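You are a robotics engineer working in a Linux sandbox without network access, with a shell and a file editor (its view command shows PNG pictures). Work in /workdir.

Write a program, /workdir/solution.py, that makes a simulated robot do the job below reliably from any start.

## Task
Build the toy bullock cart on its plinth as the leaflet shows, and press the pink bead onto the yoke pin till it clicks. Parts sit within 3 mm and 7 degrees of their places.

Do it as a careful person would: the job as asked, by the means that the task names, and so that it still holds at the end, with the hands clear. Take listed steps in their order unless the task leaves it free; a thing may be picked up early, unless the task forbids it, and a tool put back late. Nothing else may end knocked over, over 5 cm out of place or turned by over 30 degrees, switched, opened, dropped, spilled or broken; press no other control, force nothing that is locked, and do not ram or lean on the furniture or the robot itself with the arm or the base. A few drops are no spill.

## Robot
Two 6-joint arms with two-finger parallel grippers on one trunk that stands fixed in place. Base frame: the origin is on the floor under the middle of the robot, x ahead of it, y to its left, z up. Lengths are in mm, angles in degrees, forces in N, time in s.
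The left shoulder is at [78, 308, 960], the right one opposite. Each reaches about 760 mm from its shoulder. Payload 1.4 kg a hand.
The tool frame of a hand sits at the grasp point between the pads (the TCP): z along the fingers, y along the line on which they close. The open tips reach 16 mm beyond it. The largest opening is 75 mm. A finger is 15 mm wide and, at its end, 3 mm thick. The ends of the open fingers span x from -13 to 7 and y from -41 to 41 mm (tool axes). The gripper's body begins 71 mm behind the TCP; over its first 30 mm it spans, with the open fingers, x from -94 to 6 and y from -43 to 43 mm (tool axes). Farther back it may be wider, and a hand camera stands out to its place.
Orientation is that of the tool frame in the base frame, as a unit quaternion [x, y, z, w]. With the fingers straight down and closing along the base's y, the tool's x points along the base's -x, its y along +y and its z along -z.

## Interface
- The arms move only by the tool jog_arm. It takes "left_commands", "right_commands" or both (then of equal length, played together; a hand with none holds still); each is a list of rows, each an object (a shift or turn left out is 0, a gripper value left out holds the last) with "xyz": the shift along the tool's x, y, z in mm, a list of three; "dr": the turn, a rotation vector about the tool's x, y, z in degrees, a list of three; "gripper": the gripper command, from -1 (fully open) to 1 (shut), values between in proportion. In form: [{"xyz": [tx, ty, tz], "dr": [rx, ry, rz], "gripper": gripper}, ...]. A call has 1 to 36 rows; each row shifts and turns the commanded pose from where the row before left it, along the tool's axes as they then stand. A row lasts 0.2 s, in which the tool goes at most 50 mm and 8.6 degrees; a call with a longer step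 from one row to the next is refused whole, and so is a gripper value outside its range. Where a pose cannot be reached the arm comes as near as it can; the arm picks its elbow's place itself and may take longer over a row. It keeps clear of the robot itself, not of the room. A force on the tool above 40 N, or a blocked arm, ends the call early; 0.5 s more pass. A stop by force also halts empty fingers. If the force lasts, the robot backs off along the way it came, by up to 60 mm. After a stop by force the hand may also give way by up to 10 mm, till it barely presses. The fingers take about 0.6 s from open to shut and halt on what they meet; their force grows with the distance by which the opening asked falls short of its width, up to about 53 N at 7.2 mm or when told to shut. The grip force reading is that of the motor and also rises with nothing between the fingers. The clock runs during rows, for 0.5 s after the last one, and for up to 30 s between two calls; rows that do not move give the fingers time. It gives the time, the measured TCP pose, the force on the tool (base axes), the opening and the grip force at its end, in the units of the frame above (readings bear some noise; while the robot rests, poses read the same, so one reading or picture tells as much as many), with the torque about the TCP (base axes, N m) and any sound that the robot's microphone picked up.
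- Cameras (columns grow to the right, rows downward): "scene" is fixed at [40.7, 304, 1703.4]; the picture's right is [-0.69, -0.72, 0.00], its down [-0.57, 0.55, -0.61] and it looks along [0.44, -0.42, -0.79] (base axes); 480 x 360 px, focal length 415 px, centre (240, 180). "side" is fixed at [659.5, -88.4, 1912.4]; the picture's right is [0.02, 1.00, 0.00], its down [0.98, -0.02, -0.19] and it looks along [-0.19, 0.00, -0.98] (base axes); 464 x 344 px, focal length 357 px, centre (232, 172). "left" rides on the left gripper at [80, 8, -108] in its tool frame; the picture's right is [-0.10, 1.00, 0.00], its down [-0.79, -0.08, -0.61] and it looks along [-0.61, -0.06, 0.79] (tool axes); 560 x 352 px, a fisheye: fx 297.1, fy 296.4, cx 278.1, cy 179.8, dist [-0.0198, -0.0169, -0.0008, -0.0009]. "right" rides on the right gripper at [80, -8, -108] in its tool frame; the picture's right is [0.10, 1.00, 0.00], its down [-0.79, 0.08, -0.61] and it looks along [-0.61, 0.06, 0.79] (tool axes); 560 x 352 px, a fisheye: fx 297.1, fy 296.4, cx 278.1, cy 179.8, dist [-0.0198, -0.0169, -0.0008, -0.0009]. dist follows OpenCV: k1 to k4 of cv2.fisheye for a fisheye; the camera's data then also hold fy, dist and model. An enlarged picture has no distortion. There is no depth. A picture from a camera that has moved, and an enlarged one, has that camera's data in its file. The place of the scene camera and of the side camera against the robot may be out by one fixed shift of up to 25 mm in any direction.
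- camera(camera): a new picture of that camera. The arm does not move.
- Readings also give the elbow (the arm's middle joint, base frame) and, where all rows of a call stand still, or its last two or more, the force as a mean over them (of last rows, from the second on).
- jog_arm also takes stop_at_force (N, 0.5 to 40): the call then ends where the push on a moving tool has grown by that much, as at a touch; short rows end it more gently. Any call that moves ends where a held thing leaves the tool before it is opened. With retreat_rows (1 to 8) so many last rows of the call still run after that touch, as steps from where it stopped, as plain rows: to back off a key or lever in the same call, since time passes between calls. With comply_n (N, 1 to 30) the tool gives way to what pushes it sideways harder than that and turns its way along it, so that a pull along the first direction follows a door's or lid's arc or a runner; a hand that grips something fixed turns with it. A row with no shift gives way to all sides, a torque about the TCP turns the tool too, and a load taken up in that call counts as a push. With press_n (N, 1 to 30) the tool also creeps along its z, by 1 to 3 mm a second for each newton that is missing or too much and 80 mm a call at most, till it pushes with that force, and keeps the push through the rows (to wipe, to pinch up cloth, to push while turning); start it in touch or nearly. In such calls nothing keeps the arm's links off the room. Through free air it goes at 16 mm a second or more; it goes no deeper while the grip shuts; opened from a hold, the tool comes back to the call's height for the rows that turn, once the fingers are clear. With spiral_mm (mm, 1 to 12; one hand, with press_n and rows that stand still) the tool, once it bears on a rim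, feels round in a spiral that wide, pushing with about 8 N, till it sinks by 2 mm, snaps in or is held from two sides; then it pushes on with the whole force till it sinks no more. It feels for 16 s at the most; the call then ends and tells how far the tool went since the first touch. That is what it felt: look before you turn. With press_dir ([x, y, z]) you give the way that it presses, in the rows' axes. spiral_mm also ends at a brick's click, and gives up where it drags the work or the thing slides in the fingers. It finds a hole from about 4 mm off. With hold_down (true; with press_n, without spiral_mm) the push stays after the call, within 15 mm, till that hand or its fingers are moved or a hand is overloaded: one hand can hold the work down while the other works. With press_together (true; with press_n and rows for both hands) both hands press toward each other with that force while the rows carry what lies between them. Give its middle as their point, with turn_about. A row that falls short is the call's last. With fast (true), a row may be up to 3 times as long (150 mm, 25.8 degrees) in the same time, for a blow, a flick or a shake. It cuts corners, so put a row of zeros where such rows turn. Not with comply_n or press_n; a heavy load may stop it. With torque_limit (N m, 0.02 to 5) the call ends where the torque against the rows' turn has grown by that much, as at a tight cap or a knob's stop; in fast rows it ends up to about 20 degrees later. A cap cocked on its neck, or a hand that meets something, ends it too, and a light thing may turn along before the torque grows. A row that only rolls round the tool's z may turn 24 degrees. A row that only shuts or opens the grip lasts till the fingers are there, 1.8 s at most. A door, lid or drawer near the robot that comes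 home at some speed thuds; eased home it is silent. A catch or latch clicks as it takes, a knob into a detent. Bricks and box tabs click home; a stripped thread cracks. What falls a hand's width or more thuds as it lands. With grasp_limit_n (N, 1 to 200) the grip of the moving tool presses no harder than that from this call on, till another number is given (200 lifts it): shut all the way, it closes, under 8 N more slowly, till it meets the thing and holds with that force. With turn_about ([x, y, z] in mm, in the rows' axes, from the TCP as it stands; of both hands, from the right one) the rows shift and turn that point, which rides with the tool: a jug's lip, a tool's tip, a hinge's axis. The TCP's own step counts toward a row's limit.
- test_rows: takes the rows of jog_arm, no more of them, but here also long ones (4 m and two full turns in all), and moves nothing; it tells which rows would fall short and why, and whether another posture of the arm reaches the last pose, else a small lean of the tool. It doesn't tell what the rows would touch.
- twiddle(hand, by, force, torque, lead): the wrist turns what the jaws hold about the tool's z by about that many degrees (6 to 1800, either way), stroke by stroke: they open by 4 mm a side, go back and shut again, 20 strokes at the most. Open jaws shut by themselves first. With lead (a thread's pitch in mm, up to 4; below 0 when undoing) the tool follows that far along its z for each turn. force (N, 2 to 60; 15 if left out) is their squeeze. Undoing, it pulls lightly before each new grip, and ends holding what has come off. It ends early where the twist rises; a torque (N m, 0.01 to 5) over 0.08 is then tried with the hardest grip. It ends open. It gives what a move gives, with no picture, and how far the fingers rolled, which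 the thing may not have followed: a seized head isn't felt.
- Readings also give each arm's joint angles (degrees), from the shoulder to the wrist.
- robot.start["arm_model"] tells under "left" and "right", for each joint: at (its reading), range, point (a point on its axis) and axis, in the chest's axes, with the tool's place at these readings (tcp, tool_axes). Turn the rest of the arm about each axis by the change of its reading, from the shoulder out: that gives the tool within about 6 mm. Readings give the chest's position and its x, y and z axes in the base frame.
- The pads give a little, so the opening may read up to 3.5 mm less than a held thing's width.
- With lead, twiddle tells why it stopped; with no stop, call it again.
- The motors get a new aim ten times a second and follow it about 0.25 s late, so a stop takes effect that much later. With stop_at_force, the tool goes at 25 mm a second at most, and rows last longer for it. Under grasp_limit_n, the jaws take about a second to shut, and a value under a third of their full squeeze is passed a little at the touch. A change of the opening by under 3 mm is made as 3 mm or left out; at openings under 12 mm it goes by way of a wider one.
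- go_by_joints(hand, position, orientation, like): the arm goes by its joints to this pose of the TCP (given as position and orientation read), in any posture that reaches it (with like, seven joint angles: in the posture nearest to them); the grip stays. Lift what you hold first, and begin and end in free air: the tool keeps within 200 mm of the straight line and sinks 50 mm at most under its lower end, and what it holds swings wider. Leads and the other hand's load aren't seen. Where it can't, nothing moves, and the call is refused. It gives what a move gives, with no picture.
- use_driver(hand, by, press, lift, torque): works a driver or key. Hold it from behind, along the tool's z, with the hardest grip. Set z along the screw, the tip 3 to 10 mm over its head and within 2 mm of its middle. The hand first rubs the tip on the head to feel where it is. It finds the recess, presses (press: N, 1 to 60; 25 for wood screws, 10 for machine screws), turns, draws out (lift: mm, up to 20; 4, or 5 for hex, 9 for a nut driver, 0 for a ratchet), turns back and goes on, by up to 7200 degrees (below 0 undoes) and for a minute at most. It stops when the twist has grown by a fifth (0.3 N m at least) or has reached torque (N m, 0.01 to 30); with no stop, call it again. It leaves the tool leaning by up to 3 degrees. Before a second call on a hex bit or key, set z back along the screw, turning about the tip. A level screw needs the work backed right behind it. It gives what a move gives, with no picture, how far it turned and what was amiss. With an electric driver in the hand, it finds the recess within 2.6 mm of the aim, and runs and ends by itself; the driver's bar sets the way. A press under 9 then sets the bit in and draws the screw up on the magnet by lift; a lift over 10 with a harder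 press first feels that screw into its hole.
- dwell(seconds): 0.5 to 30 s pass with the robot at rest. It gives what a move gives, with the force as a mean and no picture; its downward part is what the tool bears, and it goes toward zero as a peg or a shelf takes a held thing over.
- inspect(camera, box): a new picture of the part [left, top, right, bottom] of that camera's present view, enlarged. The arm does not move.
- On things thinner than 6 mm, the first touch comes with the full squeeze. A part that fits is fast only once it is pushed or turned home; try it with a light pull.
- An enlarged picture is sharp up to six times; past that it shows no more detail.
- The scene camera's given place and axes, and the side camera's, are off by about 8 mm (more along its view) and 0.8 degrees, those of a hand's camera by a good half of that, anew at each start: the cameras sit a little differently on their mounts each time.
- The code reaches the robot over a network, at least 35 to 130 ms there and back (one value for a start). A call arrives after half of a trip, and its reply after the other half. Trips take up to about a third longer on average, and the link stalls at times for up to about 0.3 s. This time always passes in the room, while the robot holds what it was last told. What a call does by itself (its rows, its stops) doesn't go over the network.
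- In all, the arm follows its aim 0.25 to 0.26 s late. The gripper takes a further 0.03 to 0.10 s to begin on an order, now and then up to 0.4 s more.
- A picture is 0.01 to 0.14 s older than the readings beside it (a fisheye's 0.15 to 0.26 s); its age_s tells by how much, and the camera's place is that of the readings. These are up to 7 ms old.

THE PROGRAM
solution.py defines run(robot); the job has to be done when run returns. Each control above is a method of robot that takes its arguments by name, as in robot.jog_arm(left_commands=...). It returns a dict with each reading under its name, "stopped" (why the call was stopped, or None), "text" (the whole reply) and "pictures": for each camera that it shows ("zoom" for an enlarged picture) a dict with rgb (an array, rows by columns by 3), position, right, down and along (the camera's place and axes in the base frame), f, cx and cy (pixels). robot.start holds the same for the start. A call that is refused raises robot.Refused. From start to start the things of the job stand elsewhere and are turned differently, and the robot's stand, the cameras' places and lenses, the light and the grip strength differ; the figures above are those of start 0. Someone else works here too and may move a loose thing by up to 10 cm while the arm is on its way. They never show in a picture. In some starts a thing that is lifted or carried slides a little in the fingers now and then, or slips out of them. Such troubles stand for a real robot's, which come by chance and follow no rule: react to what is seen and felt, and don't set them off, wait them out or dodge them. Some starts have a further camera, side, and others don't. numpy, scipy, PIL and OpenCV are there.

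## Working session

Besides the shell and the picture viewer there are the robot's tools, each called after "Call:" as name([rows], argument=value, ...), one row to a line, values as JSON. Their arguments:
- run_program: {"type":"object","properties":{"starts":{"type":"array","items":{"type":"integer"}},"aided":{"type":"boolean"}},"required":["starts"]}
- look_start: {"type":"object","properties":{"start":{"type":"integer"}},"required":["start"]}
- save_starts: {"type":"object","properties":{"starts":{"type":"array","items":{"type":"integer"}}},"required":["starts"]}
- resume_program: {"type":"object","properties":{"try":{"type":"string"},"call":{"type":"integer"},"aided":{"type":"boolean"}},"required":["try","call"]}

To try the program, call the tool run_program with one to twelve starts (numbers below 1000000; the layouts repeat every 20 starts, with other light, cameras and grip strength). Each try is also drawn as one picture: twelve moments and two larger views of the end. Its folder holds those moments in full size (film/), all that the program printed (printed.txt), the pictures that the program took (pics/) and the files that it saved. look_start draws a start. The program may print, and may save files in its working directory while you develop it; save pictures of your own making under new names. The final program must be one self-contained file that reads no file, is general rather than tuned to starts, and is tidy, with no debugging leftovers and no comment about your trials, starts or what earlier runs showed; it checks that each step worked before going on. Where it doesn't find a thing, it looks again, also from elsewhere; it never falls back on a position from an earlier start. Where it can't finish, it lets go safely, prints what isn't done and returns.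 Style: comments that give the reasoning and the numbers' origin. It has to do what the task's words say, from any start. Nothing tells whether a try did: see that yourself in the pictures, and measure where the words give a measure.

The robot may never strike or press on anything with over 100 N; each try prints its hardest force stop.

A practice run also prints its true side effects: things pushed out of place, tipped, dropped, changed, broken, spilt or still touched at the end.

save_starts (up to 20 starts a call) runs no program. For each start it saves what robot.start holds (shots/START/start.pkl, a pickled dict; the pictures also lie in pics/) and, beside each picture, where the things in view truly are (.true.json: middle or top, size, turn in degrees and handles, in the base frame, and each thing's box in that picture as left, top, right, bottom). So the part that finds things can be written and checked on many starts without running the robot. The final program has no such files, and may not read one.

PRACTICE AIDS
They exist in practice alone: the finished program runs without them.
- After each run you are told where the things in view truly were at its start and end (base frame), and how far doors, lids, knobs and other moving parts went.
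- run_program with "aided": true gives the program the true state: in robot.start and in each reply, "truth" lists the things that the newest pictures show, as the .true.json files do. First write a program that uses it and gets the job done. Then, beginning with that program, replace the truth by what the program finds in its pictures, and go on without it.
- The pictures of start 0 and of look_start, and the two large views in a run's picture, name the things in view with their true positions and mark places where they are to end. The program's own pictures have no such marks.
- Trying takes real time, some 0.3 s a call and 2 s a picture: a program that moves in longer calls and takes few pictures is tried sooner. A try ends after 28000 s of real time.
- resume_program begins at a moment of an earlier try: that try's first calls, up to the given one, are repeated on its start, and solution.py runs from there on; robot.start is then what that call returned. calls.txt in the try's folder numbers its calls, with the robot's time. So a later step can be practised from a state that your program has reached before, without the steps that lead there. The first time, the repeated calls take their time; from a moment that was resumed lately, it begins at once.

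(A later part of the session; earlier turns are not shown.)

```bash
cd /workdir; cat src/g_plan.py
```

```text
# ---------------------------------------------------------------- planning grasps and ways

class Grasps:
    """All ways to hold a kind of part: tool poses in its frame (grasps, symmetric copies), widths and costs."""

    def __init__(self, kind, pinches):
        points, found = kind.shape.points, []
        for point, closing, cost in pinches:
            for side in (1, -1)[:1 if kind.round else 2]:
                across = along(side * np.array(closing), point) @ turn(X, 90 * DEG)
                x, y, z = carry(inverse(across), points).T
                spans = abs(y[np.hypot(x, z) < (7 if cost >= BY_EDGES else 4)])
                width = 2 * spans[spans < max(15, spans.min() + 3)].max()
                near = points[abs(y) > width / 2 - 0.5]
                by_ends = kind.round and not np.any([point[:2], closing[:2]])      # then the copies go all round
                for angle, depth in itertools.product(range(0, 360, 360 if by_ends else 12), (3, 8, 11.5, 13.5)):
                    tool = across @ turn(Y, angle * DEG) @ shift(0, 0, -depth)
                    if self.clears_palm(carry(inverse(tool), points[::5])) and self.fits(carry(inverse(tool), near), width):
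                        found.append((tool, width, cost + 0.8 * (depth / 11.5) ** 6, depth, cost >= BY_EDGES))
        tools, self.widths, self.costs, self.depths, self.by_edges = map(np.array, zip(*found))
        self.tools = kind.copies @ tools[:, None]

    @staticmethod
    def clears_palm(points):
        """The block between the fingers begins 61 mm behind the TCP."""
        x, y, z = points.T
        return np.all(z > np.where((abs(x + 44) < 60) & (abs(y) < 55), -50, -62))

    @staticmethod
    def fits(points, width):
        """Whether fingers that close to that width meet the part nowhere but at the pinch."""
        x, y, z = points.T
        back, front, inner, outer = finger_spans(z)
        gap = abs(y) - width / 2
        return not np.any((z < 17.5) & (x > back - 1.5) & (x < front + 1.5) & (gap > inner + 0.7) & (gap < outer + 8))


def cover_hand():
    """Balls (x, y, z, radius, finger) that cover the hand, with margins that grow away from the fingertips."""
    balls, z = [], 14.0
    while z > -70:
        back, front, _, outer = finger_spans(z)
        radius = max(2, 0.5 * outer)
        balls += [(x, side * (outer - radius), z, radius + 0.5 + 0.05 * (16 - z), side) for side in (1, -1)
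                  for x in np.linspace(back + radius, front - radius, int((front - back) / radius / 1.9) + 1)]
        z -= 1.7 * radius
    balls += [(x, y, -83, 19, 0) for x in (-84, -57, -30, -3) for y in (-39, -13, 13, 39)]
    balls += [(-44, 0, z, 38, 0) for z in (-110, -135)] + [(-44, 0, -166, 54, 0)]
    balls += [(x, 0, -119, 17, 0) for x in (10, 32, 54)] + [(x, y, -114, 21, 0) for x in (72, 84) for y in (-6, 6)]
    return np.array(balls)


HAND_BALLS = cover_hand()
OUTERMOST = np.array([(x, y, -83, 19) for x in (-84, -3) for y in (-39, 39)] + [(-44, 0, -166, 54), (84, 0, -114, 25)])
CHEST_FRONT, CHEST_TOP = 180, 1005      # 10 mm beyond where the robot holds a hand back by itself (found with test_rows)
SHOULDER, LIMB_RADIUS = (75, 305, 975), 55
BACK_OFF = 45       # how far from a grasp the open hand waits


def hand_balls(tools, openings):
    return carry(tools, HAND_BALLS[:, :3] + np.asarray(openings)[..., None, None] / 2 * HAND_BALLS[:, 4:] * Y)


def forearm_balls(side, joints):
    elbow, wrist = (pose[:, None, :3, 3] for pose in link_poses(side, joints)[1:3])
    return wrist + np.linspace(0, 1, 6)[:, None] * (elbow - wrist)


def arm_balls(side, joints, openings):
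    """Centres and radii of the balls of the hand and the forearm, in each of these postures."""
    return (np.hstack([hand_balls(link_poses(side, joints)[-1], openings), forearm_balls(side, joints)]),
            np.r_[HAND_BALLS[:, 3], np.full(6, LIMB_RADIUS)])


def body_gaps(centres, radii):
    """How far each set of balls stays from the robot's chest and shoulders."""
    x, y, z = np.moveaxis(centres, -1, 0)
    shoulder = np.sqrt((x - SHOULDER[0]) ** 2 + (abs(y) - SHOULDER[1]) ** 2 + (z - SHOULDER[2]) ** 2) - LIMB_RADIUS
    return (np.minimum(np.maximum(x - CHEST_FRONT, z - CHEST_TOP), shoulder) - radii).min(-1)


class Room:
    """Tells how far an arm stays from the things on the table, from the table and from the robot's chest."""

    FAR = 30

    def __init__(self, world, without=None):
        things = [thing for thing in world.scenery if isinstance(thing, Thing) and thing is not without]
        self.world, self.without = world, without
        points = np.vstack([np.eye(3)] + [carry(thing.pose(), thing.shape.points) for thing in things])
        normals = np.vstack([-np.eye(3)] + [thing.shape.normals @ thing.pose()[:3, :3].T for thing in things])
        # The larger a ball, the thinner the cloud of points that will do for it.
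        shares = [np.unique(points // size @ (1, 1e4, 1e8), return_index=True)[1] for size in (1, 3, 8)]
        self.trees, self.normals = [cKDTree(points[share], balanced_tree=False) for share in shares], normals[shares[0]]

    def within(self, points):
        """Whether points near a surface lie under it."""
        nearest = self.trees[0].query(points, 3)[1]
        return np.all(dot(points[:, None] - self.trees[0].data[nearest], self.normals[nearest]) < 0, 1)

    def gaps(self, centres, radii, far=FAR):
        heights = centres[..., 2] - self.world.ground(centres, (self.without, self.world.bed))
        gaps, classes = np.minimum((heights - radii).min(1, initial=far), body_gaps(centres, radii)), np.digitize(radii, (8, 25))
        for size in np.unique(classes)[::-1]:
            these, clear = classes == size, gaps > -5
            points = centres[clear][:, these]
            distances = self.trees[size].query(points, distance_upper_bound=radii[these].max() + far)[0]
            near = (distances < 4) & (size == 0)        # a fingertip's ball is small enough to vanish in a batten
            distances[near] *= 1 - 2 * self.within(points[near])
            gaps[clear] = np.minimum(gaps[clear], (distances - radii[these]).min(1))
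        return gaps

    def arm_gaps(self, hand, joints, openings):
        return self.gaps(*arm_balls(hand.side, joints, openings))

    def crowding(self, tools, openings, lift, graze=1.5, exact=True):
        """The cost of tight room for the hand at each of these poses: the open hand comes or goes along its z, the part
        along the lift. The arm is soft, so it may graze things by a little. If not exact, only the ground counts."""
        centres, radii = hand_balls(tools, openings), HAND_BALLS[:, 3]
        back, costs = -BACK_OFF * tools[:, None, :3, 2], np.zeros(len(tools))
        for move, weight, few in ((0 * back, 4, 1), (0.3 * back, 1, 3), (back, 1, 5), (0 * back + lift, 1, 3))[:4 if exact else 1]:
            keep, these = np.isfinite(costs), (radii > 10) | (np.arange(len(radii)) % few == 0)
            moved = centres[keep][:, these] + move[keep]
            gaps = self.gaps(moved, radii[these], 8) if exact else (moved[..., 2] - self.world.ground(moved) - radii[these]).min(1, initial=8)
            costs[keep] += np.where(gaps > -graze, weight * (np.exp(-gaps / 3) - np.exp(-8 / 3)), np.inf)
        return costs

    def costs(self, hands, tools, openings, station, **options):
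        """The cost, by hand and pose, of taking or leaving a part with the tool at these poses."""
        costs = np.array([awkwardness(hand, tools, station.lift(), station.upright) for hand in hands])
        for hand, own in zip(hands, costs):
            these = np.flatnonzero(np.isfinite(own))
            balls = np.hstack([forearm_balls(hand.side, hand.joints_for(tools[these] @ shift(-back * Z))) for back in (0, BACK_OFF)])
            gaps = self.gaps(balls[:, :9], np.full(9, LIMB_RADIUS), 25)
            own[these] += np.where(gaps > 3, 10 * (1 - gaps / 25) ** 2, np.inf)
        these = np.isfinite(costs).any(0)
        costs[:, these] += self.crowding(shift(station.drop * Z) @ tools[these], openings[these], station.lift(), **options)
        return costs


def awkwardness(hand, tools, lift, upright):
    """The cost of the tool's lean, and of the arm's postures as it comes to each of these poses and leaves it.
    Beyond 55 degrees of lean, one finger lies over the part, and the arm's sag makes it drag there."""
    lifts, costs = np.broadcast_to(lift, tools.shape[:-2] + (3,)), hand.strain(hand.joints_for(tools))
    these = np.isfinite(costs) & (tools[..., 2, 2] < 0.1)
    tools, costs[~these] = tools[these], np.inf
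    ends = np.array([tools @ shift(-BACK_OFF * Z), shift(lifts[these]) @ tools])
    ends = hand.strain(hand.joints_for(ends)) + 8 * np.maximum(1 - body_gaps(carry(ends, OUTERMOST[:, :3]), OUTERMOST[:, 3]) / 18, 0) ** 2
    lean = angle_between(tools[:, :3, 2], -Z) / DEG
    costs[these] = np.maximum(costs[these], ends.max(0)) + upright * (lean / 45) ** 2 + (np.maximum(lean - 55, 0) / 6) ** 2
    return costs


def outside_cart(points):
    """How far points (in the plinth's frame) lie outside the plinth and the lanes along which the wheels come."""
    flat = points[..., :2]
    return np.minimum((abs(flat) - PLINTH_HALF).max(-1), (abs(flat - (BED_X, 0)) - (22, 105)).max(-1))


class Station:
    """A pose in which a part rests: on the ground (no base), or fitted to a base along its own z, that deep.
    The tips are the points of the part that go in first; unless given, the end of a peg. Once in, it may have to
    follow the lane of another station. Upright tells how much it matters that the tool is, drop how far the part may
    be left to slide by itself."""

    def __init__(self, base, local, depth=0.0, tips=None, play=0.4, lane=None, upright=1, drop=0.0):
        self.base, self.local, self.depth, self.play, self.lane, self.upright = base, local, depth, play, lane, upright
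        self.tips, self.drop = np.array([-depth * Z] if tips is None else tips, float), drop

    def pose(self):
        return self.local if self.base is None else self.base.pose() @ self.local

    def way_out(self):
        return Z if self.base is None else self.pose()[:3, 2]

    def mouths(self):
        """Where the tips are as they first touch."""
        return carry(self.pose(), self.tips + self.depth * Z)

    def lift(self):
        return (self.depth + 22) * self.way_out()

    def copy_for(self, part):
        """The symmetric copy of this pose that the part is nearest to."""
        poses = inverse(self.pose() @ part.kind.copies) @ part.pose()
        return part.kind.copies[np.argmax(np.trace(poses, axis1=1, axis2=2))]

    def misfit(self, part):
        """The part's pose relative to its place."""
        return inverse(self.pose()) @ part.pose() @ inverse(self.copy_for(part))

    def miss(self, part):
        """Where its tips are, from their places and along the station's axes."""
        return carry(self.misfit(part), self.tips) - self.tips

    def aside(self, part):
        return np.linalg.norm(self.miss(part)[:, :2], axis=1).max()

    def tilt(self, part):
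        misfit = self.misfit(part)
        return angle_between(misfit[:3, 2], Z) if part.kind.round else np.linalg.norm(rotvec(misfit))

    def holds(self, part):
        """Whether the part sits here, with some margin to the 3 mm and 7 degrees that are allowed."""
        if part.name == 'bead':     # loose, it sits only 2 mm higher
            return not part.must_click
        upright = self.tilt(part) < max(6 * DEG, 2.2 / part.shape.reach)       # a linchpin's tilt shows only to 2 degrees
        return upright and abs(self.miss(part)[:, 2]).max() < 1.9 + self.play and self.aside(part) < 2.2 + self.play

    def engages(self, part):
        """Whether the part has at least begun to go in."""
        heights = self.miss(part)[:, 2]
        return np.all((heights > -4) & (heights < self.depth - 3)) and self.aside(part) < 2.6 + self.play and self.tilt(part) < 14 * DEG

    def local_for(self, part, height):
        """The pose on the base in which the part is in here, that high and turned about its axis as it is."""
        misfit = self.misfit(part)
        return self.local @ shift(height * Z) @ turn(Z, np.arctan2(misfit[1, 0], misfit[0, 0])) @ self.copy_for(part)

    def assume(self, part, height, doubt):
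        """Takes the part to be in here, that high give or take the doubt."""
        local, axis = self.local_for(part, height), abs(self.local[:3, 2])
        tilt = min(2.5, 150 * self.play / part.shape.reach)
        part.put(self.base, local, tilt + axis * (4 if part.kind.round else 0.5), self.play + axis * (doubt - self.play))


class Route:
    """The cheapest way to bring a part to one of its goals, if need be by putting it down and taking it anew."""

    REGRASP = 7

    def __init__(self, world, hands, part, goals, spare, makeshift=False):
        self.world, self.hands, self.part, self.goals, self.spare = world, hands, part, goals, spare
        self.room, self.pivot = Room(world, part), None       # the point of the tool about which a part pinched aslant rolls
        if makeshift not in part.kind.grasps:
            part.kind.grasps[makeshift] = Grasps(part.kind, part.kind.makeshifts if makeshift else part.kind.pinches)
        self.fair_cost = self.REGRASP + 2       # below this, no way by another place is sought
        if goals is None:       # anywhere out of the way
            spots, self.fair_cost = self.spots(part.kind.steady_turns), 30
            self.goals = goals = [spots[int(step * len(spots))] for step in steps(min(len(spots), 24), 1)]
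            if not goals:
                raise Trouble(f'there is no room to put the {part.name} down')
        self.grasps, self.stations = part.kind.grasps[makeshift], list(goals)
        self.tables, self.exact = [self.table(goal, True).min(-1) for goal in goals], set(range(len(goals)))

    def opening(self, width, station=None):
        """Fingers that leave a fitted part open less than those that come for a loose one."""
        return np.clip(width + (5 if station in self.goals and station.depth else self.spare), 13, OPEN)

    def table(self, station, exact):
        """Costs by hand, grasp and symmetric copy."""
        tools, shape = (station.pose() @ self.grasps.tools).reshape(-1, 4, 4), self.grasps.tools.shape[:2]
        openings = self.opening(np.repeat(self.grasps.widths, shape[1]), station)
        return self.room.costs(self.hands, tools, openings, station, exact=exact).reshape(2, *shape) + self.grasps.costs[:, None] / 2

    def spots(self, turns):
        """Free, level places within easy reach, with the part turned in these ways; and the free holes made for it."""
        world, shape, cell = self.world, self.part.shape, 5
        if self.part.large:
            return [Station(None, pose) for pose in world.plinth_stops]
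        grid = np.stack(np.meshgrid(np.arange(150, 800, cell), np.arange(-750, 750, cell), 0.0, indexing='ij'), -1)[:, :, 0]
        grid[..., 2] = levels = world.ground(grid)
        clear = world.on_table(grid, (22, 45)) & (levels == cv2.erode(levels, None))
        for pose in world.plinth.pose(), world.plinth_place:
            clear &= outside_cart(carry(inverse(pose), grid)) > 8

        def cells(points):
            return tuple(np.moveaxis(np.clip(np.round((points - grid[0, 0])[..., :2] / cell), 0, np.array(levels.shape) - 1), -1, 0).astype(int))

        points = self.room.trees[1].data
        clear[cells(points[points[:, 2] > levels[cells(points)] + 3])] = False
        room = cell * cv2.distanceTransform(np.uint8(clear), cv2.DIST_L2, 5)
        places, turns = grid[::2, ::2][room[::2, ::2] > 8], turns @ shift(-shape.middle)
        handy = abs(np.hypot(places[:, 0] - 60, abs(places[:, 1]) - 300) - 420)
        places, handy = places[handy < 200], handy[handy < 200]
        outlines = carry(turns, shape.points[(steps(40, 1) * len(shape.points)).astype(int)])
        free = np.array([room[cells(places[:, None] + outline)].min(1) for outline in outlines])
        worth = np.where(free.max(0) > 8, np.minimum(free, 50).mean(0) - 0.2 * handy, -np.inf)
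        stations = [Station(tray, pose, -shape.points[:, 2].min()) for tray, pose in self.part.homes
                    if self.part not in world.racked
                    and self.room.trees[0].query(carry(tray.pose() @ pose, 20 * Z))[0] > 14]
        for side in (1, 1, 1, -1, -1, -1, -1, 0, 0):        # some for each hand, some between them
            here = np.where(side * places[:, 1] > 0 if side else abs(places[:, 1]) < 220, worth, -np.inf)
            if here.max(initial=-np.inf) > -np.inf:
                best = here.argmax()
                worth[np.linalg.norm(places - places[best], axis=1) < 70] = -np.inf
                stations += [Station(None, pose) for pose in world.settle(shape, shift(places[best]) @ turns[free[:, best] > 8])]
        return stations

    def best(self, first_costs):
        """The number of the best next station and the whole cost, given what it costs to get to each station."""
        totals = first_costs(True)
        if totals[:len(self.goals)].min() < self.fair_cost:
            return totals[:len(self.goals)].argmin(), totals[:len(self.goals)].min()
        if len(self.stations) == len(self.goals):
            self.stations += self.spots(self.part.kind.steady_turns)
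            self.tables += [self.table(station, False).min(-1) for station in self.stations[len(self.goals):]]
        while True:
            tables = np.array(self.tables)
            to_go = np.where(np.arange(len(tables)) < len(self.goals), 0, np.inf)
            for _ in range(3):
                holding = (tables + to_go[:, None, None]).min(0)
                to_go = np.minimum(to_go, (tables + holding).min((1, 2)) + self.REGRASP)
            totals = first_costs(False) + to_go
            chain = [totals.argmin()]
            while chain[-1] >= len(self.goals) and len(chain) < 4:
                chain.append(np.argmin((tables[chain[-1]] + tables).min((1, 2)) + to_go + np.isin(range(len(tables)), chain) * 99))
            if self.exact.issuperset(chain) or totals.min() == np.inf:
                return chain[0], totals.min()
            for number in set(chain) - self.exact:
                self.tables[number] = self.table(self.stations[number], True).min(-1)
                self.exact.add(number)

    def pick(self, station):
        """How tight the room is, the hand, the grasp's width and its tool pose (in the part's frame) to take the part.
        A grasp that has been used before has evidently not done the job, so others are preferred."""
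        table = np.where(self.part.kind.alike, self.table(station, True), np.inf)
        for hand, grasp in self.part.grips:
            changes = inverse(grasp) @ self.grasps.tools
            distances = np.linalg.norm(changes[..., :3, 3], axis=-1) / 12 + np.linalg.norm(changes[..., :3, :3] - np.eye(3), axis=(2, 3))
            table[self.hands.index(hand)] += 3 * np.exp(-distances.min(1, keepdims=True) / 0.6)
        number, cost = self.best(lambda _: (table.min(-1) + np.array(self.tables)).min((1, 2)))
        if cost == np.inf:
            return None
        hand, grasp, copy = np.unravel_index(np.argmin(table + self.tables[number][..., None]), table.shape)
        self.cost, self.next = cost, self.stations[number]  # DEV
        self.pivot = self.grasps.depths[grasp] * Z if self.grasps.by_edges[grasp] else None
        width, tool = self.grasps.widths[grasp], self.grasps.tools[grasp, copy]
        tightness = self.room.crowding(station.pose() @ tool[None], self.opening(width[None], station), station.lift())[0]
        return tightness, self.hands[hand], width, tool

    def put(self, hand):
        """The next station for the part as it really sits in the hand, and the symmetric copy to go for."""
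        tools, known, self.room = self.part.kind.copies @ inverse(self.part.local), {}, Room(self.world, self.part)

        def costs(number):
            station, exact = self.stations[number], number in self.exact
            if (number, exact) not in known:
                openings = np.full(len(tools), self.opening(hand.width + 1, station))
                known[number, exact] = self.room.costs([hand], station.pose() @ tools, openings, station, graze=4, exact=exact)[0]
            return known[number, exact]

        number, cost = self.best(lambda _: np.array([costs(number).min() for number in range(len(self.stations))]))
        if cost < np.inf:
            return self.stations[number], self.part.kind.copies[costs(number).argmin()]
        # It is held so awkwardly that it can only be let go just above a free place, however it may then fall.
        for station in self.spots(turn(Z, np.arange(-60, 61, 30) * DEG) @ frame(self.part.pose()[:3, :3])):
            for height in (0, 6, 14) * (not station.depth):
                tool = shift(height * Z) @ station.pose() @ inverse(self.part.local)
                if self.room.costs([hand], tool[None], np.array([hand.width + 8]), station, graze=4)[0, 0] < np.inf:
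                    return Station(None, shift(height * Z) @ station.pose()), np.eye(4)
        raise Trouble(f'there is no place for the {self.part.name} as it is held')
```

```bash
cd /workdir; awk -F'[][ ]' '$2>=462 && $2<=554' runs/043_start69/log.txt | grep -v "trim\| led " | cut -c1-260
```

```text
[462 813/1269]     look left j0 bed 0.58 drive 0.71
[462 813/1269]    miss [[0.21, -0.39, 0.03]] was [[0.4, -0.5, 0.7]] [-0.1 -0.4  0.6] sd [0.94 1.38 0.19]
[462 813/1269] CHECKPOINT 462 8
[462 813/1279]    tightness [3.8, 5.4]
[462 813/1279] pick churn right cost 18.0 via w 27.0 at [ 258. -247.  764.] z [-0.34 -0.13 -0.93] grasp [12.  3.  9.] q [  9.  33. 122.  44.  -0.  33.]
[462 813/1279]    opening 0.0 [3.86 3.89 4.01 4.9 ]
[464 827/1286]     look right j0 churn 0.84
[466 830/1290]     look right j0 churn 0.80
[477 843/1302]     look right j0 churn 0.82
[479 846/1305]       nudge blocked [-0.1  1.2  0.5 -1.5  0.2  0. ]
[490 860/1316]     look right j0 churn 0.83
[490 860/1316] TROUBLE the churn is not between the fingers
[494 868/1326]     look left j0 bed 0.65 wheel 0.69 wheel 0.59 plint 0.75 bullo 0.75 bullo 0.73 drive 0.73 linch 0.74 linch 0.83
[494 868/1326]    unsure linchpin 0.74 [[-1.4, -1.1, -2.4]] 7
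[496 874/1332]     look right j0 plint 0.81 linch 0.77
[496 874/1332] CHECKPOINT 496 8
[498 878/1336]     look right j0 stake 0.43
[498 878/1337]     find churn True (array([ 248., -246.,  753.]), array([-0.94,  0.32, -0.13])) ['2429 0.81 132', '2407 0.81 132']
[498 878/1346]    tightness [4.3, 5.8]
[498 878/1346] pick churn right cost 19.3 via w 27.0 at [ 256. -246.  764.] z [-0.35 -0.13 -0.93] grasp [10.  3. 10.] q [ 10.  34. 123.  43.  -3.  35.]
[498 878/1347]    opening 0.0 [4.48 4.54 4.71 5.43]
[500 892/1354]     look right j0 churn 0.84
[502 894/1357]     look right j0 churn 0.83
[503 896/1359]       nudge blocked [ 0.   1.6  0.  -1.8  0.   0. ]
[517 912/1373]     look right j0 churn 0.82
[528 926/1386]     look right j0 churn 0.82
[528 926/1386] TROUBLE the churn is not between the fingers
[532 932/1394]     look left j0 bed 0.64 wheel 0.67 wheel 0.60 plint 0.72 bullo 0.76 bullo 0.73 drive 0.73 linch 0.71 linch 0.83
[532 932/1394]    unsure linchpin 0.71 [[-1.3, -0.7, -3.7]] 7
[534 938/1401]     look right j0 plint 0.81 linch 0.79
[534 938/1401] CHECKPOINT 534 8
[536 946/1408]     look right j0 
[536 946/1409]     find churn True (array([ 244., -247.,  752.]), array([-0.96,  0.2 , -0.18])) ['2026 0.83 109']
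[536 946/1421] TROUBLE there is no way to take the churn to its place
[538 961/1431]     look left j0 bed 0.65 wheel 0.70 wheel 0.58 plint 0.70 bullo 0.77 bullo 0.74 drive 0.72 linch 0.79 linch 0.84
[538 961/1431] CHECKPOINT 538 8
[540 965/1434]     look right j0 
[540 965/1435]     find churn True (array([ 244., -248.,  752.]), array([-0.96,  0.2 , -0.18])) ['2024 0.83 108']
[540 965/1447] TROUBLE there is no way to take the churn to its place
[542 979/1457]     look left j0 bed 0.64 wheel 0.69 wheel 0.57 plint 0.71 bullo 0.76 bullo 0.73 drive 0.73 linch 0.73 linch 0.81
[542 979/1457] CHECKPOINT 542 8
[544 982/1460]     look right j0 
[544 982/1460]     find churn True (array([ 244., -248.,  752.]), array([-0.96,  0.2 , -0.18])) ['2062 0.83 110']
[544 982/1472] TROUBLE there is no way to take the churn to its place
[546 998/1482]     look left j0 bed 0.67 wheel 0.67 wheel 0.64 plint 0.73 bullo 0.76 bullo 0.81 drive 0.65 linch 0.76 linch 0.81
[546 998/1482]    unsure linchpin 0.76 [[-0.5, -0.4, -5.4]] 4
[548 1004/1488]     look right j0 plint 0.82 linch 0.75
[548 1004/1488] CHECKPOINT 548 8
[550 1008/1492]     look right j0 
[550 1008/1493]     find churn True (array([ 243., -249.,  753.]), array([-0.97,  0.18, -0.17])) ['1824 0.83 104', '1977 0.82 101']
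[550 1008/1504] TROUBLE there is no way to take the churn to its place
[552 1022/1514]     look left j0 bed 0.68 wheel 0.66 wheel 0.63 plint 0.73 bullo 0.76 bullo 0.81 drive 0.64 linch 0.62 linch 0.77
[552 1022/1514] CHECKPOINT 552 8
[554 1025/1516]     look right j0 
[554 1025/1517]     find churn True (array([ 243., -249.,  753.]), array([-0.97,  0.18, -0.17])) ['1859 0.83 102', '1861 0.82 102']
[554 1025/1529] TROUBLE there is no way to take the churn to its place
[554 1025/1529] TROUBLE giving up on churn
[554 1025/1530] CHECKPOINT 554 8
[554 1025/1531]    tightness [0.0]
[554 1025/1531] pick yellow stake right cost 0.8 direct w 11.2 at [ 335. -159.  798.] z [-0.04 -0.09 -1.  ] grasp [ 0.  1. 42.] q [ 32.  30. 112.  39.  -2. -30.]
[554 1025/1531]    opening 11.999999999999996 [ 0.2  -0.42 -0.66 -0.74]
```

```bash
cd /workdir; awk -F'[][ ]' '$2>=462 && $2<=492' runs/043_start69/log.txt | cut -c1-260; ls runs/043_start69/o | tr '\n' ' ' | cut -c1-3000
```

```text
[462 813/1269]     look left j0 bed 0.58 drive 0.71
[462 813/1269]    miss [[0.21, -0.39, 0.03]] was [[0.4, -0.5, 0.7]] [-0.1 -0.4  0.6] sd [0.94 1.38 0.19]
[462 813/1269] CHECKPOINT 462 8
[462 813/1279]    tightness [3.8, 5.4]
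[462 813/1279] pick churn right cost 18.0 via w 27.0 at [ 258. -247.  764.] z [-0.34 -0.13 -0.93] grasp [12.  3.  9.] q [  9.  33. 122.  44.  -0.  33.]
[462 813/1279]    opening 0.0 [3.86 3.89 4.01 4.9 ]
[464 827/1286]     look right j0 churn 0.84
[466 830/1290]     look right j0 churn 0.80
[466 830/1290]       trim [[-2.3, 1.1, -5.1]] [ 0.    1.27  0.   -0.58  0.51  0.  ] False
[467 831/1291]       trim [[-2.6, 0.4, -5.5]] [ 0.    1.39  0.   -0.57  0.29  0.  ] False
[470 835/1294]       trim [[-12.0, -3.1, -5.8]] [ 0.    0.    0.99  0.   -0.36 -0.04] False
[471 836/1295]       trim [[-12.9, -2.6, -4.3]] [ 0.   -0.    1.28  0.    0.   -0.74] False
[472 838/1296]       trim [[-5.3, -1.1, -2.3]] [ 0.   -0.    0.    0.44  0.   -0.33] False
[473 839/1297]       trim [[-5.3, -0.9, -1.8]] [ 0.   -0.    0.    0.54  0.   -0.05] False
[474 840/1297]       trim [[-3.6, -0.6, -2.6]] [ 0. -0.  0.  0.  0.  0.] True
[475 842/1299]       led 3.7 0.8 joint 2
[476 843/1300]       led 0.8 1.4 joint 2
[477 843/1302]     look right j0 churn 0.82
[477 843/1302]       trim [[-1.7, 0.8, -6.2]] [ 0.    1.42  0.   -0.86  0.36  0.  ] False
[478 845/1303]       trim [[-2.0, 0.5, -7.0]] [ 0.    1.61  0.   -0.92  0.27  0.  ] False
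[479 846/1305]       nudge blocked [-0.1  1.2  0.5 -1.5  0.2  0. ]
[482 849/1307]       trim [[-6.2, -1.2, -11.5]] [ 0.    0.    0.58 -1.54 -0.05  0.  ] False
[483 851/1308]       trim [[-5.3, -0.3, -7.3]] [ 0.    0.    0.   -0.41  0.16  0.  ] False
[484 852/1309]       trim [[-7.9, -1.8, -5.4]] [ 0.   -0.    0.68 -0.41  0.   -0.75] False
[485 853/1309]       trim [[-4.4, -2.0, -3.3]] [ 0.   -0.    0.    0.   -0.02 -1.89] False
[486 855/1310]       trim [[-3.8, -0.8, -3.4]] [ 0. -0.  0.  0.  0.  0.] True
[487 856/1311]       led 4.6 1.7 joint 2
[488 858/1313]       led 1.7 2.1 joint 2
[489 860/1315]       led 2.1 1.3 joint 2
[490 860/1316]     look right j0 churn 0.83
[490 860/1316] TROUBLE the churn is not between the fingers
0003.jpg 0004.jpg 0005.jpg 0007.jpg 0008.jpg 0009.jpg 0012.jpg 0014.jpg 0016.jpg 0018.jpg 0020.jpg 0022.jpg 0024.jpg 0026.jpg 0028.jpg 0030.jpg 0032.jpg 0040.jpg 0044.jpg 0046.jpg 0048.jpg 0058.jpg 0062.jpg 0066.jpg 0068.jpg 0070.jpg 0076.jpg 0080.jpg 0082.jpg 0084.jpg 0091.jpg 0095.jpg 0097.jpg 0099.jpg 0106.jpg 0108.jpg 0111.jpg 0112.jpg 0118.jpg 0119.jpg 0129.jpg 0130.jpg 0135.jpg 0136.jpg 0139.jpg 0140.jpg 0142.jpg 0144.jpg 0146.jpg 0153.jpg 0160.jpg 0162.jpg 0167.jpg 0168.jpg 0175.jpg 0176.jpg 0179.jpg 0180.jpg 0182.jpg 0184.jpg 0192.jpg 0200.jpg 0202.jpg 0206.jpg 0207.jpg 0217.jpg 0218.jpg 0223.jpg 0224.jpg 0230.jpg 0231.jpg 0233.jpg 0234.jpg 0236.jpg 0237.jpg 0240.jpg 0241.jpg 0243.jpg 0245.jpg 0254.jpg 0256.jpg 0264.jpg 0265.jpg 0274.jpg 0275.jpg 0282.jpg 0283.jpg 0290.jpg 0291.jpg 0295.jpg 0296.jpg 0302.jpg 0303.jpg 0306.jpg 0307.jpg 0309.jpg 0311.jpg 0316.jpg 0320.jpg 0322.jpg 0325.jpg 0326.jpg 0330.jpg 0331.jpg 0339.jpg 0340.jpg 0342.jpg 0343.jpg 0346.jpg 0347.jpg 0349.jpg 0351.jpg 0353.jpg 0355.jpg 0357.jpg 0361.jpg 0365.jpg 0369.jpg 0371.jpg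 0373.jpg 0380.jpg 0382.jpg 0385.jpg 0386.jpg 0389.jpg 0390.jpg 0393.jpg 0394.jpg 0397.jpg 0399.jpg 0404.jpg 0408.jpg 0410.jpg 0414.jpg 0415.jpg 0420.jpg 0421.jpg 0425.jpg 0426.jpg 0429.jpg 0430.jpg 0432.jpg 0434.jpg 0440.jpg 0445.jpg 0447.jpg 0452.jpg 0453.jpg 0457.jpg 0458.jpg 0461.jpg 0462.jpg 0464.jpg 0466.jpg 0477.jpg 0490.jpg 0494.jpg 0496.jpg 0498.jpg 0500.jpg 0502.jpg 0517.jpg 0528.jpg 0532.jpg 0534.jpg 0536.jpg 0538.jpg 0540.jpg 0542.jpg 0544.jpg 0546.jpg 0548.jpg 0550.jpg 0552.jpg 0554.jpg 0557.jpg 0559.jpg 0561.jpg 0568.jpg 0573.jpg 0575.jpg 0580.jpg 0581.jpg 0586.jpg 0587.jpg 0590.jpg 0591.jpg 0593.jpg 0595.jpg 0602.jpg 0604.jpg 0609.jpg 0610.jpg 0615.jpg 0616.jpg 0619.jpg 0620.jpg 0622.jpg 0624.jpg 0631.jpg 0633.jpg 0636.jpg 0637.jpg 0639.jpg 0643.jpg 0644.jpg 0647.jpg 0648.jpg 0650.jpg 0652.jpg 0659.jpg 0661.jpg 0664.jpg 0665.jpg 0670.jpg 0671.jpg 0676.jpg 0677.jpg 0680.jpg 0681.jpg 0683.jpg 0685.jpg 0691.jpg 0693.jpg 0698.jpg 0699.jpg 0709.jpg 0710.jpg 0719.jpg 0720.jpg 0722.jpg 0723.jpg 0726.jpg 0727.jpg 0729.jpg 0731.jpg 0736.jpg 0738.jpg 0742.jpg 0743.jpg 0746.jpg 0747.jpg 0750.jpg 0751.jpg 0753.jpg 0755.jpg 0761.jpg 0763.jpg 0767.jpg 0768.jpg 0777.jpg 0778.jpg 0780.jpg 0781.jpg 0783.jpg 0784.jpg 0786.jpg 0787.jpg 0790.jpg 0791.jpg 0793.jpg 0795.jpg 0804.jpg 0811.jpg 0813.jpg 0817.jpg 0818.jpg 0823.jpg 0824.jpg 0826.jpg 0827.jpg 0830.jpg 0831.jpg 0833.jpg 0835.jpg 0839.jpg 0844.jpg 0846.jpg 0850.jpg 0851.jpg 0858.jpg 0859.jpg 0872.jpg 0873.jpg 0875.jpg 0878.jpg 0879.jpg 0886.jpg 0887.jpg 0893.jpg 0894.jpg 0896.jpg 0897.jpg 0900.jpg 0901.jpg 0903.jpg 0905.jpg 0907.jpg 0909.jpg 0911.jpg 0913.jpg 0915.jpg 0917.jpg 0919.jpg 0921.jpg 0923.jpg 0925.jpg 0927.jpg 0929.jpg 0931.jpg 0933.jpg 0935.jpg 0937.jpg 0939.jpg 0941.jpg 
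```

```bash
cd /workdir; cat src/f_arm.py
```

```text
# ---------------------------------------------------------------- the arms
# Joints: heading, shoulder, elbow, wrist pitch, wrist yaw, roll. The lengths are those of the robot's arm model.

UPPER_ARM, FOREARM, WRIST, TOOL = (0, 0, 264), (-60, 0, 245), (0, 0, 74), (44, 0, 166.3)
JOINT_AXES, LINKS = (Z, Y, Y, Y, -X, Z), ((20, 0, 0), UPPER_ARM, FOREARM, WRIST, (0, 0, 0), TOOL)
# The stops, less a margin. With the elbow straighter than this the hand sways for seconds, unseen by the readings.
LOWEST, HIGHEST = np.array([-120, -60, 36, -85, -80, -115]) * DEG, np.array([120, 110, 165, 85, 80, 115]) * DEG
# Friction makes a joint stop this far short of its command after a sudden step, and after a steady move (measured).
BAND, LAG = np.array([[0.26, 1.2, 0.8, 0.7, 0.6, 0.5], [0.27, 1.2, 0.95, 1.1, 0.62, 0.55]]) * DEG
SCATTER = np.array([0.3, 0.25, 0.2, 0.18, 0.12, 0.1]) * DEG         # of a small turn; the first joint also has play
TICK = 0.1 * DEG        # joints are read in such steps
STIFFNESS = np.array([80, 80, 80, 10, 10, 10]) * 1000.0     # N mm a radian; from how joints lag under a known push
HELD_UP = np.array([2.5, 4.5, 4.5, 4.5, 4, 4]) * DEG        # twice the most that a joint falls short in free air
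OPEN = 75
GENTLY = 0.1        # of the full speed: 24 mm a second, at which a touch on the table stays far under 40 N


def link_poses(side, joints):
    """The frames at the shoulder, elbow, wrist pitch, wrist centre (twice) and TCP."""
    pose, poses = shift(60, 300 * side, 960), []
    for axis, link, angle in zip(JOINT_AXES, LINKS, np.moveaxis(joints, -1, 0)):
        pose = pose @ turn(axis, angle) @ shift(link)
        poses.append(pose)
    return poses


def joints_for(side, poses):
    """The joint angles that give these TCP poses, with the elbow up; NaN beyond the arm's reach."""
    x, y, z = np.moveaxis(poses[..., :3, :3], (-1, -2), (0, 1))
    wrist = TOOL[0] * -x + TOOL[2] * -z + np.moveaxis(poses[..., :3, 3] - (60, 300 * side, 960), -1, 0)
    heading = np.arctan2(wrist[1], wrist[0])
    cos, sin = np.cos(heading), np.sin(heading)
    pitch = np.arctan2(cos * z[0] + sin * z[1], z[2]) % (2 * np.pi)
    yaw = np.arcsin(np.clip(cos * z[1] - sin * z[0], -1, 1))
    roll = np.arctan2(cos * x[1] - sin * x[0], cos * y[1] - sin * y[0])
    out = np.hypot(wrist[0], wrist[1]) - LINKS[0][0] - WRIST[2] * np.sin(pitch)
    up, upper, fore = wrist[2] - WRIST[2] * np.cos(pitch), UPPER_ARM[2], np.linalg.norm(FOREARM)
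    bend = (out ** 2 + up ** 2 - upper ** 2 - fore ** 2) / (2 * upper * fore)
    bend = np.arccos(np.where(abs(bend) < 1, bend, np.nan))
    shoulder = np.arctan2(out, up) - np.arctan2(fore * np.sin(bend), upper + fore * np.cos(bend))
    elbow = bend - np.arctan2(FOREARM[0], FOREARM[2])
    return np.stack([heading, shoulder, elbow, pitch - shoulder - elbow, yaw, roll], -1)


def camera_pose(data):
    axes = np.c_[data['right'], data['down'], data['along']]
    return frame(Rotation.from_matrix(axes).as_matrix(), data['position'])


class Camera(Node):
    """A camera; its given place is off by a little that stays the same throughout."""

    def __init__(self, world, robot, name, hand=None):
        super().__init__(world, name)
        self.robot, self.hand, self.lens = robot, hand, robot.start['pictures'][name]
        self.mount = camera_pose(self.lens) if hand is None else inverse(hand.reading) @ camera_pose(self.lens)
        self.put(hand, self.mount, *((0.8, 16) if hand is None else (0.5, 3.5)))

    def box(self, points):
        """The corners of the part of the camera's view that holds these points, as far as they are in it."""
        lens, size = self.lens, np.array(self.lens['rgb'].shape[1::-1])
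        seen = carry(inverse(self.pose()), points)
        off_axis = np.minimum(angle_between(seen, Z), 80 * DEG)[:, None]
        pixels = (lens['cx'], lens['cy']) + lens['f'] * unit(seen[:, :2]) * (off_axis if 'dist' in lens else np.tan(off_axis))
        low, high = np.clip(pixels.min(0), 0, size), np.clip(pixels.max(0), 0, size)
        half = np.maximum((high - low) / 2, size / 12)          # it is sharp up to six times
        middle = np.clip((low + high) / 2, half, size - half)
        return np.array([middle - half, middle + half]).astype(int)

    def zoom(self, points):
        return Picture(self.robot.inspect(camera=self.name, box=self.box(points).ravel().tolist())['pictures']['zoom'], self)

    def preview(self, points):
        """The view that a hand's enlarged picture of these points would have."""
        lens, size = self.lens, np.full(2, self.lens['rgb'].shape[1])
        corners = np.array(list(itertools.product(*(self.box(points) - (lens['cx'], lens['cy'])).T))) / lens['f']
        corners = unit(corners) * np.tan(np.minimum(np.linalg.norm(corners, axis=1, keepdims=True), 1.1))
        focal = size[0] / np.ptp(corners, axis=0).max()
        return View(self, focal, (size - focal * (corners.min(0) + corners.max(0))) / 2, size)


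class Hand(Node):
    """An arm. Its node is the true tool frame: the reading, turned and shifted about the TCP (in base axes) by an
    error of which one part lasts and one part wanders as the arm moves."""

    LASTING, WANDERING = np.repeat([3.5 * DEG, 6], 3), np.repeat([1.1 * DEG, 3.5], 3)
    SETTLE = 2      # rows of rest after a move; before that the hand still swings and pictures lag

    def __init__(self, world, robot, name):
        super().__init__(world, name, size=12)
        self.robot, self.side, self.held = robot, 1 if name == 'left' else -1, None
        self.errors, self.reading = np.zeros(12), None
        self.shunned = []       # postures that the arm has failed to get to
        world.spread[self.slots, self.slots] = np.diag(np.r_[self.LASTING, self.WANDERING] ** 2)
        self.fingers = [Node(world, 'finger', finger_shape(side), 0) for side in (1, -1)]
        palm = Node(world, 'palm', palm_shape(), 0)
        self.limbs = [Node(world, 'limb', Shape([rod('unknown', -np.array(link), (0, 0, 0), 50)], 30, 30), 0) for link in LINKS[1:4]]
        for node in self.fingers + [palm]:
            node.parent = self
        self.body = self.fingers + [palm] + self.limbs
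        world.scenery += self.body
        world.hands.append(self)
        self.take_in(robot.start)
        self.camera = Camera(world, robot, name, self)
        self.band, self.lag = BAND.copy(), LAG.copy()
        self.lose_aim()

    def motion(self):
        motion = np.zeros((6, len(self.belief.spread)))
        motion[:, self.slots] = np.tile(adjoint(shift(self.local[:3, 3])), 2)
        return motion

    def correct(self, step):
        self.errors = self.errors + step
        self.local = self.true_pose(self.reading)

    def true_pose(self, reading, sign=1):
        """The true pose at a reading, or with sign -1 the reading at a true pose."""
        error = sign * (self.errors[:6] + self.errors[6:])
        return frame(turn(error[:3])[:3, :3] @ reading[..., :3, :3], reading[..., :3, 3] + error[3:])

    def joints_for(self, poses):
        return joints_for(self.side, self.true_pose(poses, -1))

    def strain(self, joints):
        """The cost of a posture: 0 well within the joints' ranges, rising toward their ends, infinite beyond."""
        room = np.minimum(joints - LOWEST, HIGHEST - joints) / DEG
        cost = np.sum(np.clip(1 - room / (10, 10, 34, 12, 20, 14), 0, 1) ** 2, -1)
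        for other in self.shunned:
            cost = cost + 1.5 * np.exp(-np.sum((joints - other) ** 2, -1) / (30 * DEG) ** 2)
        return np.where(np.all(room > 0, -1), 4 * cost, np.inf)

    def wander(self, travel):
        """The wandering error is renewed over some 200 mm of travel."""
        keep, slots, spread = np.exp(-travel / 200), slice(self.slots.start + 6, self.slots.stop), self.belief.spread
        spread[slots] *= keep
        spread[:, slots] *= keep
        spread[slots, slots] += np.diag(self.WANDERING ** 2 * (1 - keep ** 2))
        self.errors = self.errors * np.repeat([1, keep], 6)

    def stand(self, joints, width):
        """Sets the arm's frames to a posture, a real or an imagined one."""
        poses = link_poses(self.side, joints)
        if self.reading is not None:
            step = inverse(self.reading) @ poses[-1]
            self.wander(np.linalg.norm(step[:3, 3]) + 200 * np.linalg.norm(rotvec(step)))
        self.joints, self.width, self.reading, self.local = joints, width, poses[-1], self.true_pose(poses[-1])
        for finger, side in zip(self.fingers, (1, -1)):
            finger.local = shift(0, side * width / 2, 0)
        for limb, pose in zip(self.limbs, poses[1:]):
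            limb.local = pose

    def take_in(self, reply):
        """Takes the pose from the joints' readings; the reading of the pose itself has more noise."""
        heading, shoulder, _, elbow, pitch, yaw, roll = np.array(reply[self.name + '_joint angles']) * DEG
        self.stand(np.array([-self.side * heading, shoulder, elbow, pitch, self.side * (yaw - 90 * DEG), -self.side * roll]),
                   reply[self.name + '_grip_width'])
        self.load = -reply[self.name + '_ft_force'][2]

    def lose_aim(self):
        """The aim is the posture to which the motors pull. It can't be read, only reckoned from the rows sent (which
        add up to aim + bias) and from where the joints stop. Once the robot has set it by itself, that starts anew."""
        self.aim, self.bias, self.aim_known = self.joints.copy(), np.zeros(6), np.zeros(6, bool)

    def rows(self, aims, paces):
        """Rows that take the aim through these postures, straight in the joints and at such shares of the full speed."""
        joints, self.aim = [self.aim + self.bias], aims[-1]
        for aim, pace in zip(np.add(aims, self.bias), np.broadcast_to(paces, len(aims))):
            for count in itertools.count(1):
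                poses = link_poses(self.side, np.linspace(joints[-1], aim, count + 1))[-1]
                moves = inverse(poses[:-1]) @ poses[1:]
                size = max(np.linalg.norm(moves[:, :3, 3], axis=1).max() / 48, np.linalg.norm(rotvec(moves), axis=1).max() / (8.4 * DEG))
                if size < pace:
                    break
            joints += list(np.linspace(joints[-1], aim, count + 1)[1:])
        poses = link_poses(self.side, np.array(joints))[-1]
        moves = inverse(poses[:-1]) @ poses[1:]
        return [{'xyz': xyz, 'dr': dr} for xyz, dr in zip(moves[:, :3, 3].tolist(), (rotvec(moves) / DEG).tolist())]

    def send(self, rows):
        """Plays rows."""
        for first in range(0, len(rows), 36):
            try:
                reply = self.robot.jog_arm(**{self.name + '_commands': rows[first:first + 36]})
            except self.robot.Refused as refusal:
                self.lose_aim()
                raise Trouble(f'a move was refused: {refusal}')
            if self.held is not None and any(sound in str(reply.get('heard')) for sound in ('snap', 'click')):
                self.held.must_click = False
            stopped = reply['stopped'] or next((key for key in reply if 'out of reach' in key), None)
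            if stopped and self.held is not None:
                reply = self.robot.dwell(seconds=0.6)       # if the part is gone, the fingers show it by then
            for hand in self.belief.hands:      # an arm at rest creeps, too
                hand.take_in(reply)
            if stopped:
                self.lose_aim()
            for hand in self.belief.hands:
                hand.check_hold()
            if stopped:
                raise Trouble(f'a move of the {self.name} arm ended early: {stopped}')

    def check_hold(self):
        """Fingers that lose a part shut all the way."""
        if self.held is not None and self.width < 0.5:
            part, self.held = self.held, None
            part.hand_over(None)
            part.local, part.checked = self.belief.settle(part.shape, part.local), False
            raise Trouble(f'the {part.name} slipped out of the {self.name} hand')

    def relax(self, *rows):
        """Takes the aim back to the joints, so that the arm no longer pushes; then plays these rows."""
        self.send(self.rows([self.joints], 1) + list(rows))

    def go(self, path, pace=1.0, opening=None, free=True):
        """Goes through these postures. Each joint's aim leads by what friction takes in its direction, and by nothing
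        where it is to stand; at a slow pace that lead is taken up first, so that the joints start together.
        A free move is one that should touch nothing."""
        aims, last, far = [self.aim], self.joints, np.sum(abs(np.diff([self.joints, *path], axis=0))) > 15 * DEG
        paces = []
        for joints, speed in zip(path, np.broadcast_to(pace, len(path))):
            change = joints - last
            ways = np.sign(change) * (abs(change) > TICK)
            if speed < 1 and np.any(abs(last + 0.9 * ways * self.band - aims[-1]) > 0.6 * self.band):
                aims.append(last + 0.9 * ways * self.band)
                paces.append(max(speed, 0.4))
            aims.append(joints + ways * self.lag)
            paces.append(speed)
            last = joints
        rows = self.rows(aims[1:], paces) + [{} for _ in range(self.SETTLE if far else 1)]
        if opening is not None:
            rows[0]['gripper'] = 1 - 2 * opening / OPEN
        self.send(rows)
        if free and (self.held is None or not self.held.large):       # under the plinth's weight the arm sags
            if self.aim_known.all() and np.any(abs(last - self.joints) > HELD_UP):
                log('      held up', ((last - self.joints) / DEG).round(1))
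                self.relax()
                self.lose_aim()
                raise Trouble(f'something holds the {self.name} arm up')
            known = self.aim_known
            self.learn_friction(self.lag, LAG, ways * (abs(change) > 3 * TICK), last - self.joints, 0.25)
            # A bias that outlasts long moves is a fault in the sum of the rows.
            self.bias = self.bias * np.where(known, 0.7 if far else 1, 0.1)

    def learn_friction(self, band, usual, ways, miss, gain, drifted=False):
        """A joint that falls short has its aim elsewhere than reckoned, or a wider band; one that drifts unasked,
        the former. The bias is bounded, since it may just as well be a touch that holds the joint back."""
        most = np.where(self.aim_known, 2, 6) * DEG
        bias = np.clip(self.bias + ((ways != 0) | drifted) * np.where(self.aim_known, gain, 0.8) * miss, -most, most)
        band[:] = np.clip(band + 0.3 * gain * self.aim_known * ways * miss, 0.7 * usual, 1.4 * usual)
        self.aim, self.bias, self.aim_known = self.aim + self.bias - bias, bias, self.aim_known | (ways != 0)

    def nudge(self, change):
        """Turns some joints a little while friction holds the rest. From rest a joint jumps by half a degree at least,
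        so smaller turns are made by a pulse of one row: the drive passes on 0.6 of that, and the joint makes 0.7 of
        what lies beyond its band. Returns False if the joints act as though the hand had met something."""
        start, ways, small = self.joints, np.sign(change), abs(change) < 0.65 * DEG
        change = np.where(small, change, change - 0.15 * DEG * ways)        # going too far would cost more
        lead = np.where(small, (change / 0.7 + ways * self.band) / 0.6, change + ways * self.band)
        aims = [start + lead, start + ~small * lead, start + ~small * change]
        if np.any(abs(self.aim - start) > 0.5 * self.band):
            aims.insert(0, start)
        self.send(self.rows(aims, 1))
        miss = start + change - self.joints + 0.5 * TICK * ways * (self.joints == start)
        if np.any(self.aim_known & (abs(miss) > 1.3 * DEG + 0.15 * abs(change))):
            log('      nudge blocked', (miss / DEG).round(1))
            self.relax()
            return False
        self.learn_friction(self.band, BAND, ways, miss / np.where(small, 0.7, 1), np.where(small, 0.45, 0.25), abs(miss) > 1.5 * TICK)
        return True

    def line(self, start, end):
        """Postures along the straight line between two true poses."""
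        count = int(np.linalg.norm(end[:3, 3] - start[:3, 3]) / 30) + 1
        shares = np.arange(1, count + 1) / count
        path = self.joints_for(shift(np.outer(shares, end[:3, 3] - start[:3, 3])) @ start @ turn(rotvec(inverse(start) @ end), shares))
        # Planning keeps a margin that may be used up here.
        if not np.all((path > LOWEST - np.array([3, 3, 10, 3, 6, 3]) * DEG) & (path < HIGHEST + 3 * DEG)):
            raise Trouble(f'the {self.name} arm does not reach')
        return list(path)

    def slide(self, *poses, pace=0.6, **options):
        """Goes to true poses in straight lines, all at one pace or each at its own."""
        lines = list(map(self.line, (self.pose(), *poses), poses))
        self.go(sum(lines, []), np.repeat(np.broadcast_to(pace, len(poses)), [len(line) for line in lines]), **options)

    def withdraw(self, move, pace=0.4):
        """Gets away from a touch by that shift or, where the arm can't do so, by rising from the shoulder."""
        try:
            path = self.line(self.pose(), shift(move) @ self.pose())
        except Trouble:
            path = [self.joints - np.eye(6)[1] * np.linalg.norm(move) / 450]
        self.go(path, pace, free=False)

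    def rates(self, points):
        """How points that ride on the tool move as each joint turns (joints, points, 3)."""
        places = carry(self.true_pose(link_poses(self.side, self.joints + 1e-4 * np.eye(7, 6))[-1]), points)
        return (places[:6] - places[6]) / 1e-4

    def leader(self, points, way):
        """The joint that moves these points most nearly along that line, and by how much for each radian."""
        rates = self.rates(points).mean(1)
        joint = np.argmax(abs(unit(rates[:5]) @ way))
        return joint, rates[joint] @ way

    def fewest_turns(self, points, miss, tolerance, way=None):
        """The change of joints that makes up for the miss of these points best, counting the scatter and the tilt that
        each joint brings. If a way is given, the joint that leads along it is free, and only the miss across it counts."""
        rates, free = self.rates(points), [] if way is None else [self.leader(points, way)[0]]
        if way is not None:     # it matters less that the points arrive together
            rates, miss = (v - 0.6 * ((v - v.mean(-2, keepdims=True)) @ way)[..., None] * way for v in (rates, miss))
        options = []
        for count in range(4):
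            for joints in itertools.combinations([joint for joint in range(6) if joint not in free], count):
                joints, change = list(joints), np.zeros(6)
                change[joints + free] = np.linalg.lstsq(rates[joints + free].reshape(-1, miss.size).T, miss.ravel(), 1e-6)[0]
                left = np.linalg.norm(miss - np.tensordot(change, rates, 1), axis=1).max()
                if count == 0 and left < tolerance:
                    return change, True
                tilt = np.linalg.norm([change[0], change[1:4].sum(), change[4], 0.4 * change[5]]) / DEG
                scatter = ((SCATTER ** 2 + (0.15 * change) ** 2) * dot(rates, rates).mean(1) + 0.02) @ (abs(change) > TICK / 2)
                options.append((left ** 2 + 0.15 * (scatter + tilt ** 2), left, change))
        _, left, change = min(options[1:], key=lambda option: option[0])
        return (change, False) if left < options[0][1] - 0.25 else (options[0][2], True)

    def trim(self, points, targets, way=None, gap=0, tolerance=1.8):
        """Brings points that ride on the tool to their targets, step by step and with as few joints as will do,
        while friction holds the others. With a way (outward), they stop about that gap short of the targets, where
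        one joint alone can take them on: its path is then free of scatter. Returns how far they were moved: infinite
        after a touch, and 100 more if they did not come to rest in line."""
        start, misses = carry(self.pose(), points), [np.inf] * 2
        for _ in range(6 if way is None else 9):
            miss = targets - carry(self.pose(), points)
            misses.append(np.linalg.norm(miss, axis=1).max())
            if way is None and misses[-1] > max(3, 0.7 * misses[-3]):       # two steps have brought it no nearer
                return np.inf
            change, done = self.fewest_turns(points, miss, tolerance, way)
            if way is not None:
                joint, rate = self.leader(points, way)
                change[joint] += gap / rate
                change[joint] *= not -gap < change[joint] * rate < 0.55 * gap
                done = done and change[joint] == 0
            log('      trim', (targets - carry(self.pose(), points)).round(1).tolist(), (change / DEG).round(2), done)
            if done:
                break
            if not self.nudge(change * (abs(change) > 0.3 * TICK)):
                return np.inf
        return np.linalg.norm(carry(self.pose(), points) - start, axis=1).max() + 100 * (way is not None and not done)

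    def led_on(self, points, way, distance):
        """The posture in which the leading joint alone has moved these points that far along the way."""
        joint, rate = self.leader(points, way)
        return self.joints + np.eye(6)[joint] * distance / rate

    def back_off(self, points, way, distance):
        """Takes these points off a touch by one joint, so that the others keep their aim. It may well stick at first."""
        goal = np.mean(carry(self.pose(), points) @ way) + distance
        for extra in (0, 4, 9):
            short = goal - np.mean(carry(self.pose(), points) @ way)
            if short > 0.35 * distance:
                self.go([self.led_on(points, way, short + extra)], 0.2, free=False)

    def stab(self, points, targets, way, depth):
        """Takes the points on by the leading joint alone, which may fall a degree short, till they are past the targets
        or held up. Only once they are in do the other joints join in, to take them straight on to that depth."""
        def gap():
            return np.mean((carry(self.pose(), points) - targets) @ way)

        past = 3.5
        for _ in range(3):
            before, goal = gap(), self.led_on(points, way, -gap() - past)
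            self.go([goal], GENTLY, free=False)
            log('      led', round(before, 1), round(gap(), 1), 'joint', self.leader(points, way)[0] + 1)
            if gap() < -2 or before - 0.7 < gap() < 2:
                break
            past += min(gap() + 3.5, 6)
        if 1.5 - depth < gap() < -2:
            end = shift(np.mean(targets - carry(self.pose(), points), 0) - depth * way) @ self.pose()
            lead = (goal - self.joints) * np.eye(6)[self.leader(points, way)[0]]
            self.go([joints + lead for joints in self.line(self.pose(), end)], GENTLY, free=False)

    def bear(self, point, loads):
        """Bears on what the hand touches with each load in turn: a force (N) at that point of the tool and a torque
        (N mm) about it, in base axes. The wrist is so soft that an aim which merely lay beyond the touch would bend it;
        instead each joint's aim leads by its share of the load."""
        tools = self.true_pose(link_poses(self.side, self.joints + 1e-4 * np.eye(7, 6))[-1]) @ shift(point)
        rates = np.c_[tools[:6, :3, 3] - tools[6, :3, 3], rotvec(tools[:6] @ inverse(tools[6]))] / 1e-4
        leads = np.asarray(loads) @ rates.T / STIFFNESS
        leads += self.band * np.clip(3 * leads / self.band, -1, 1)
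        self.send(self.rows(list(self.joints + leads), 0.35) + [{}])

    def grip(self, opening):
        self.relax({'gripper': 1 - 2 * opening / OPEN}, {})
```

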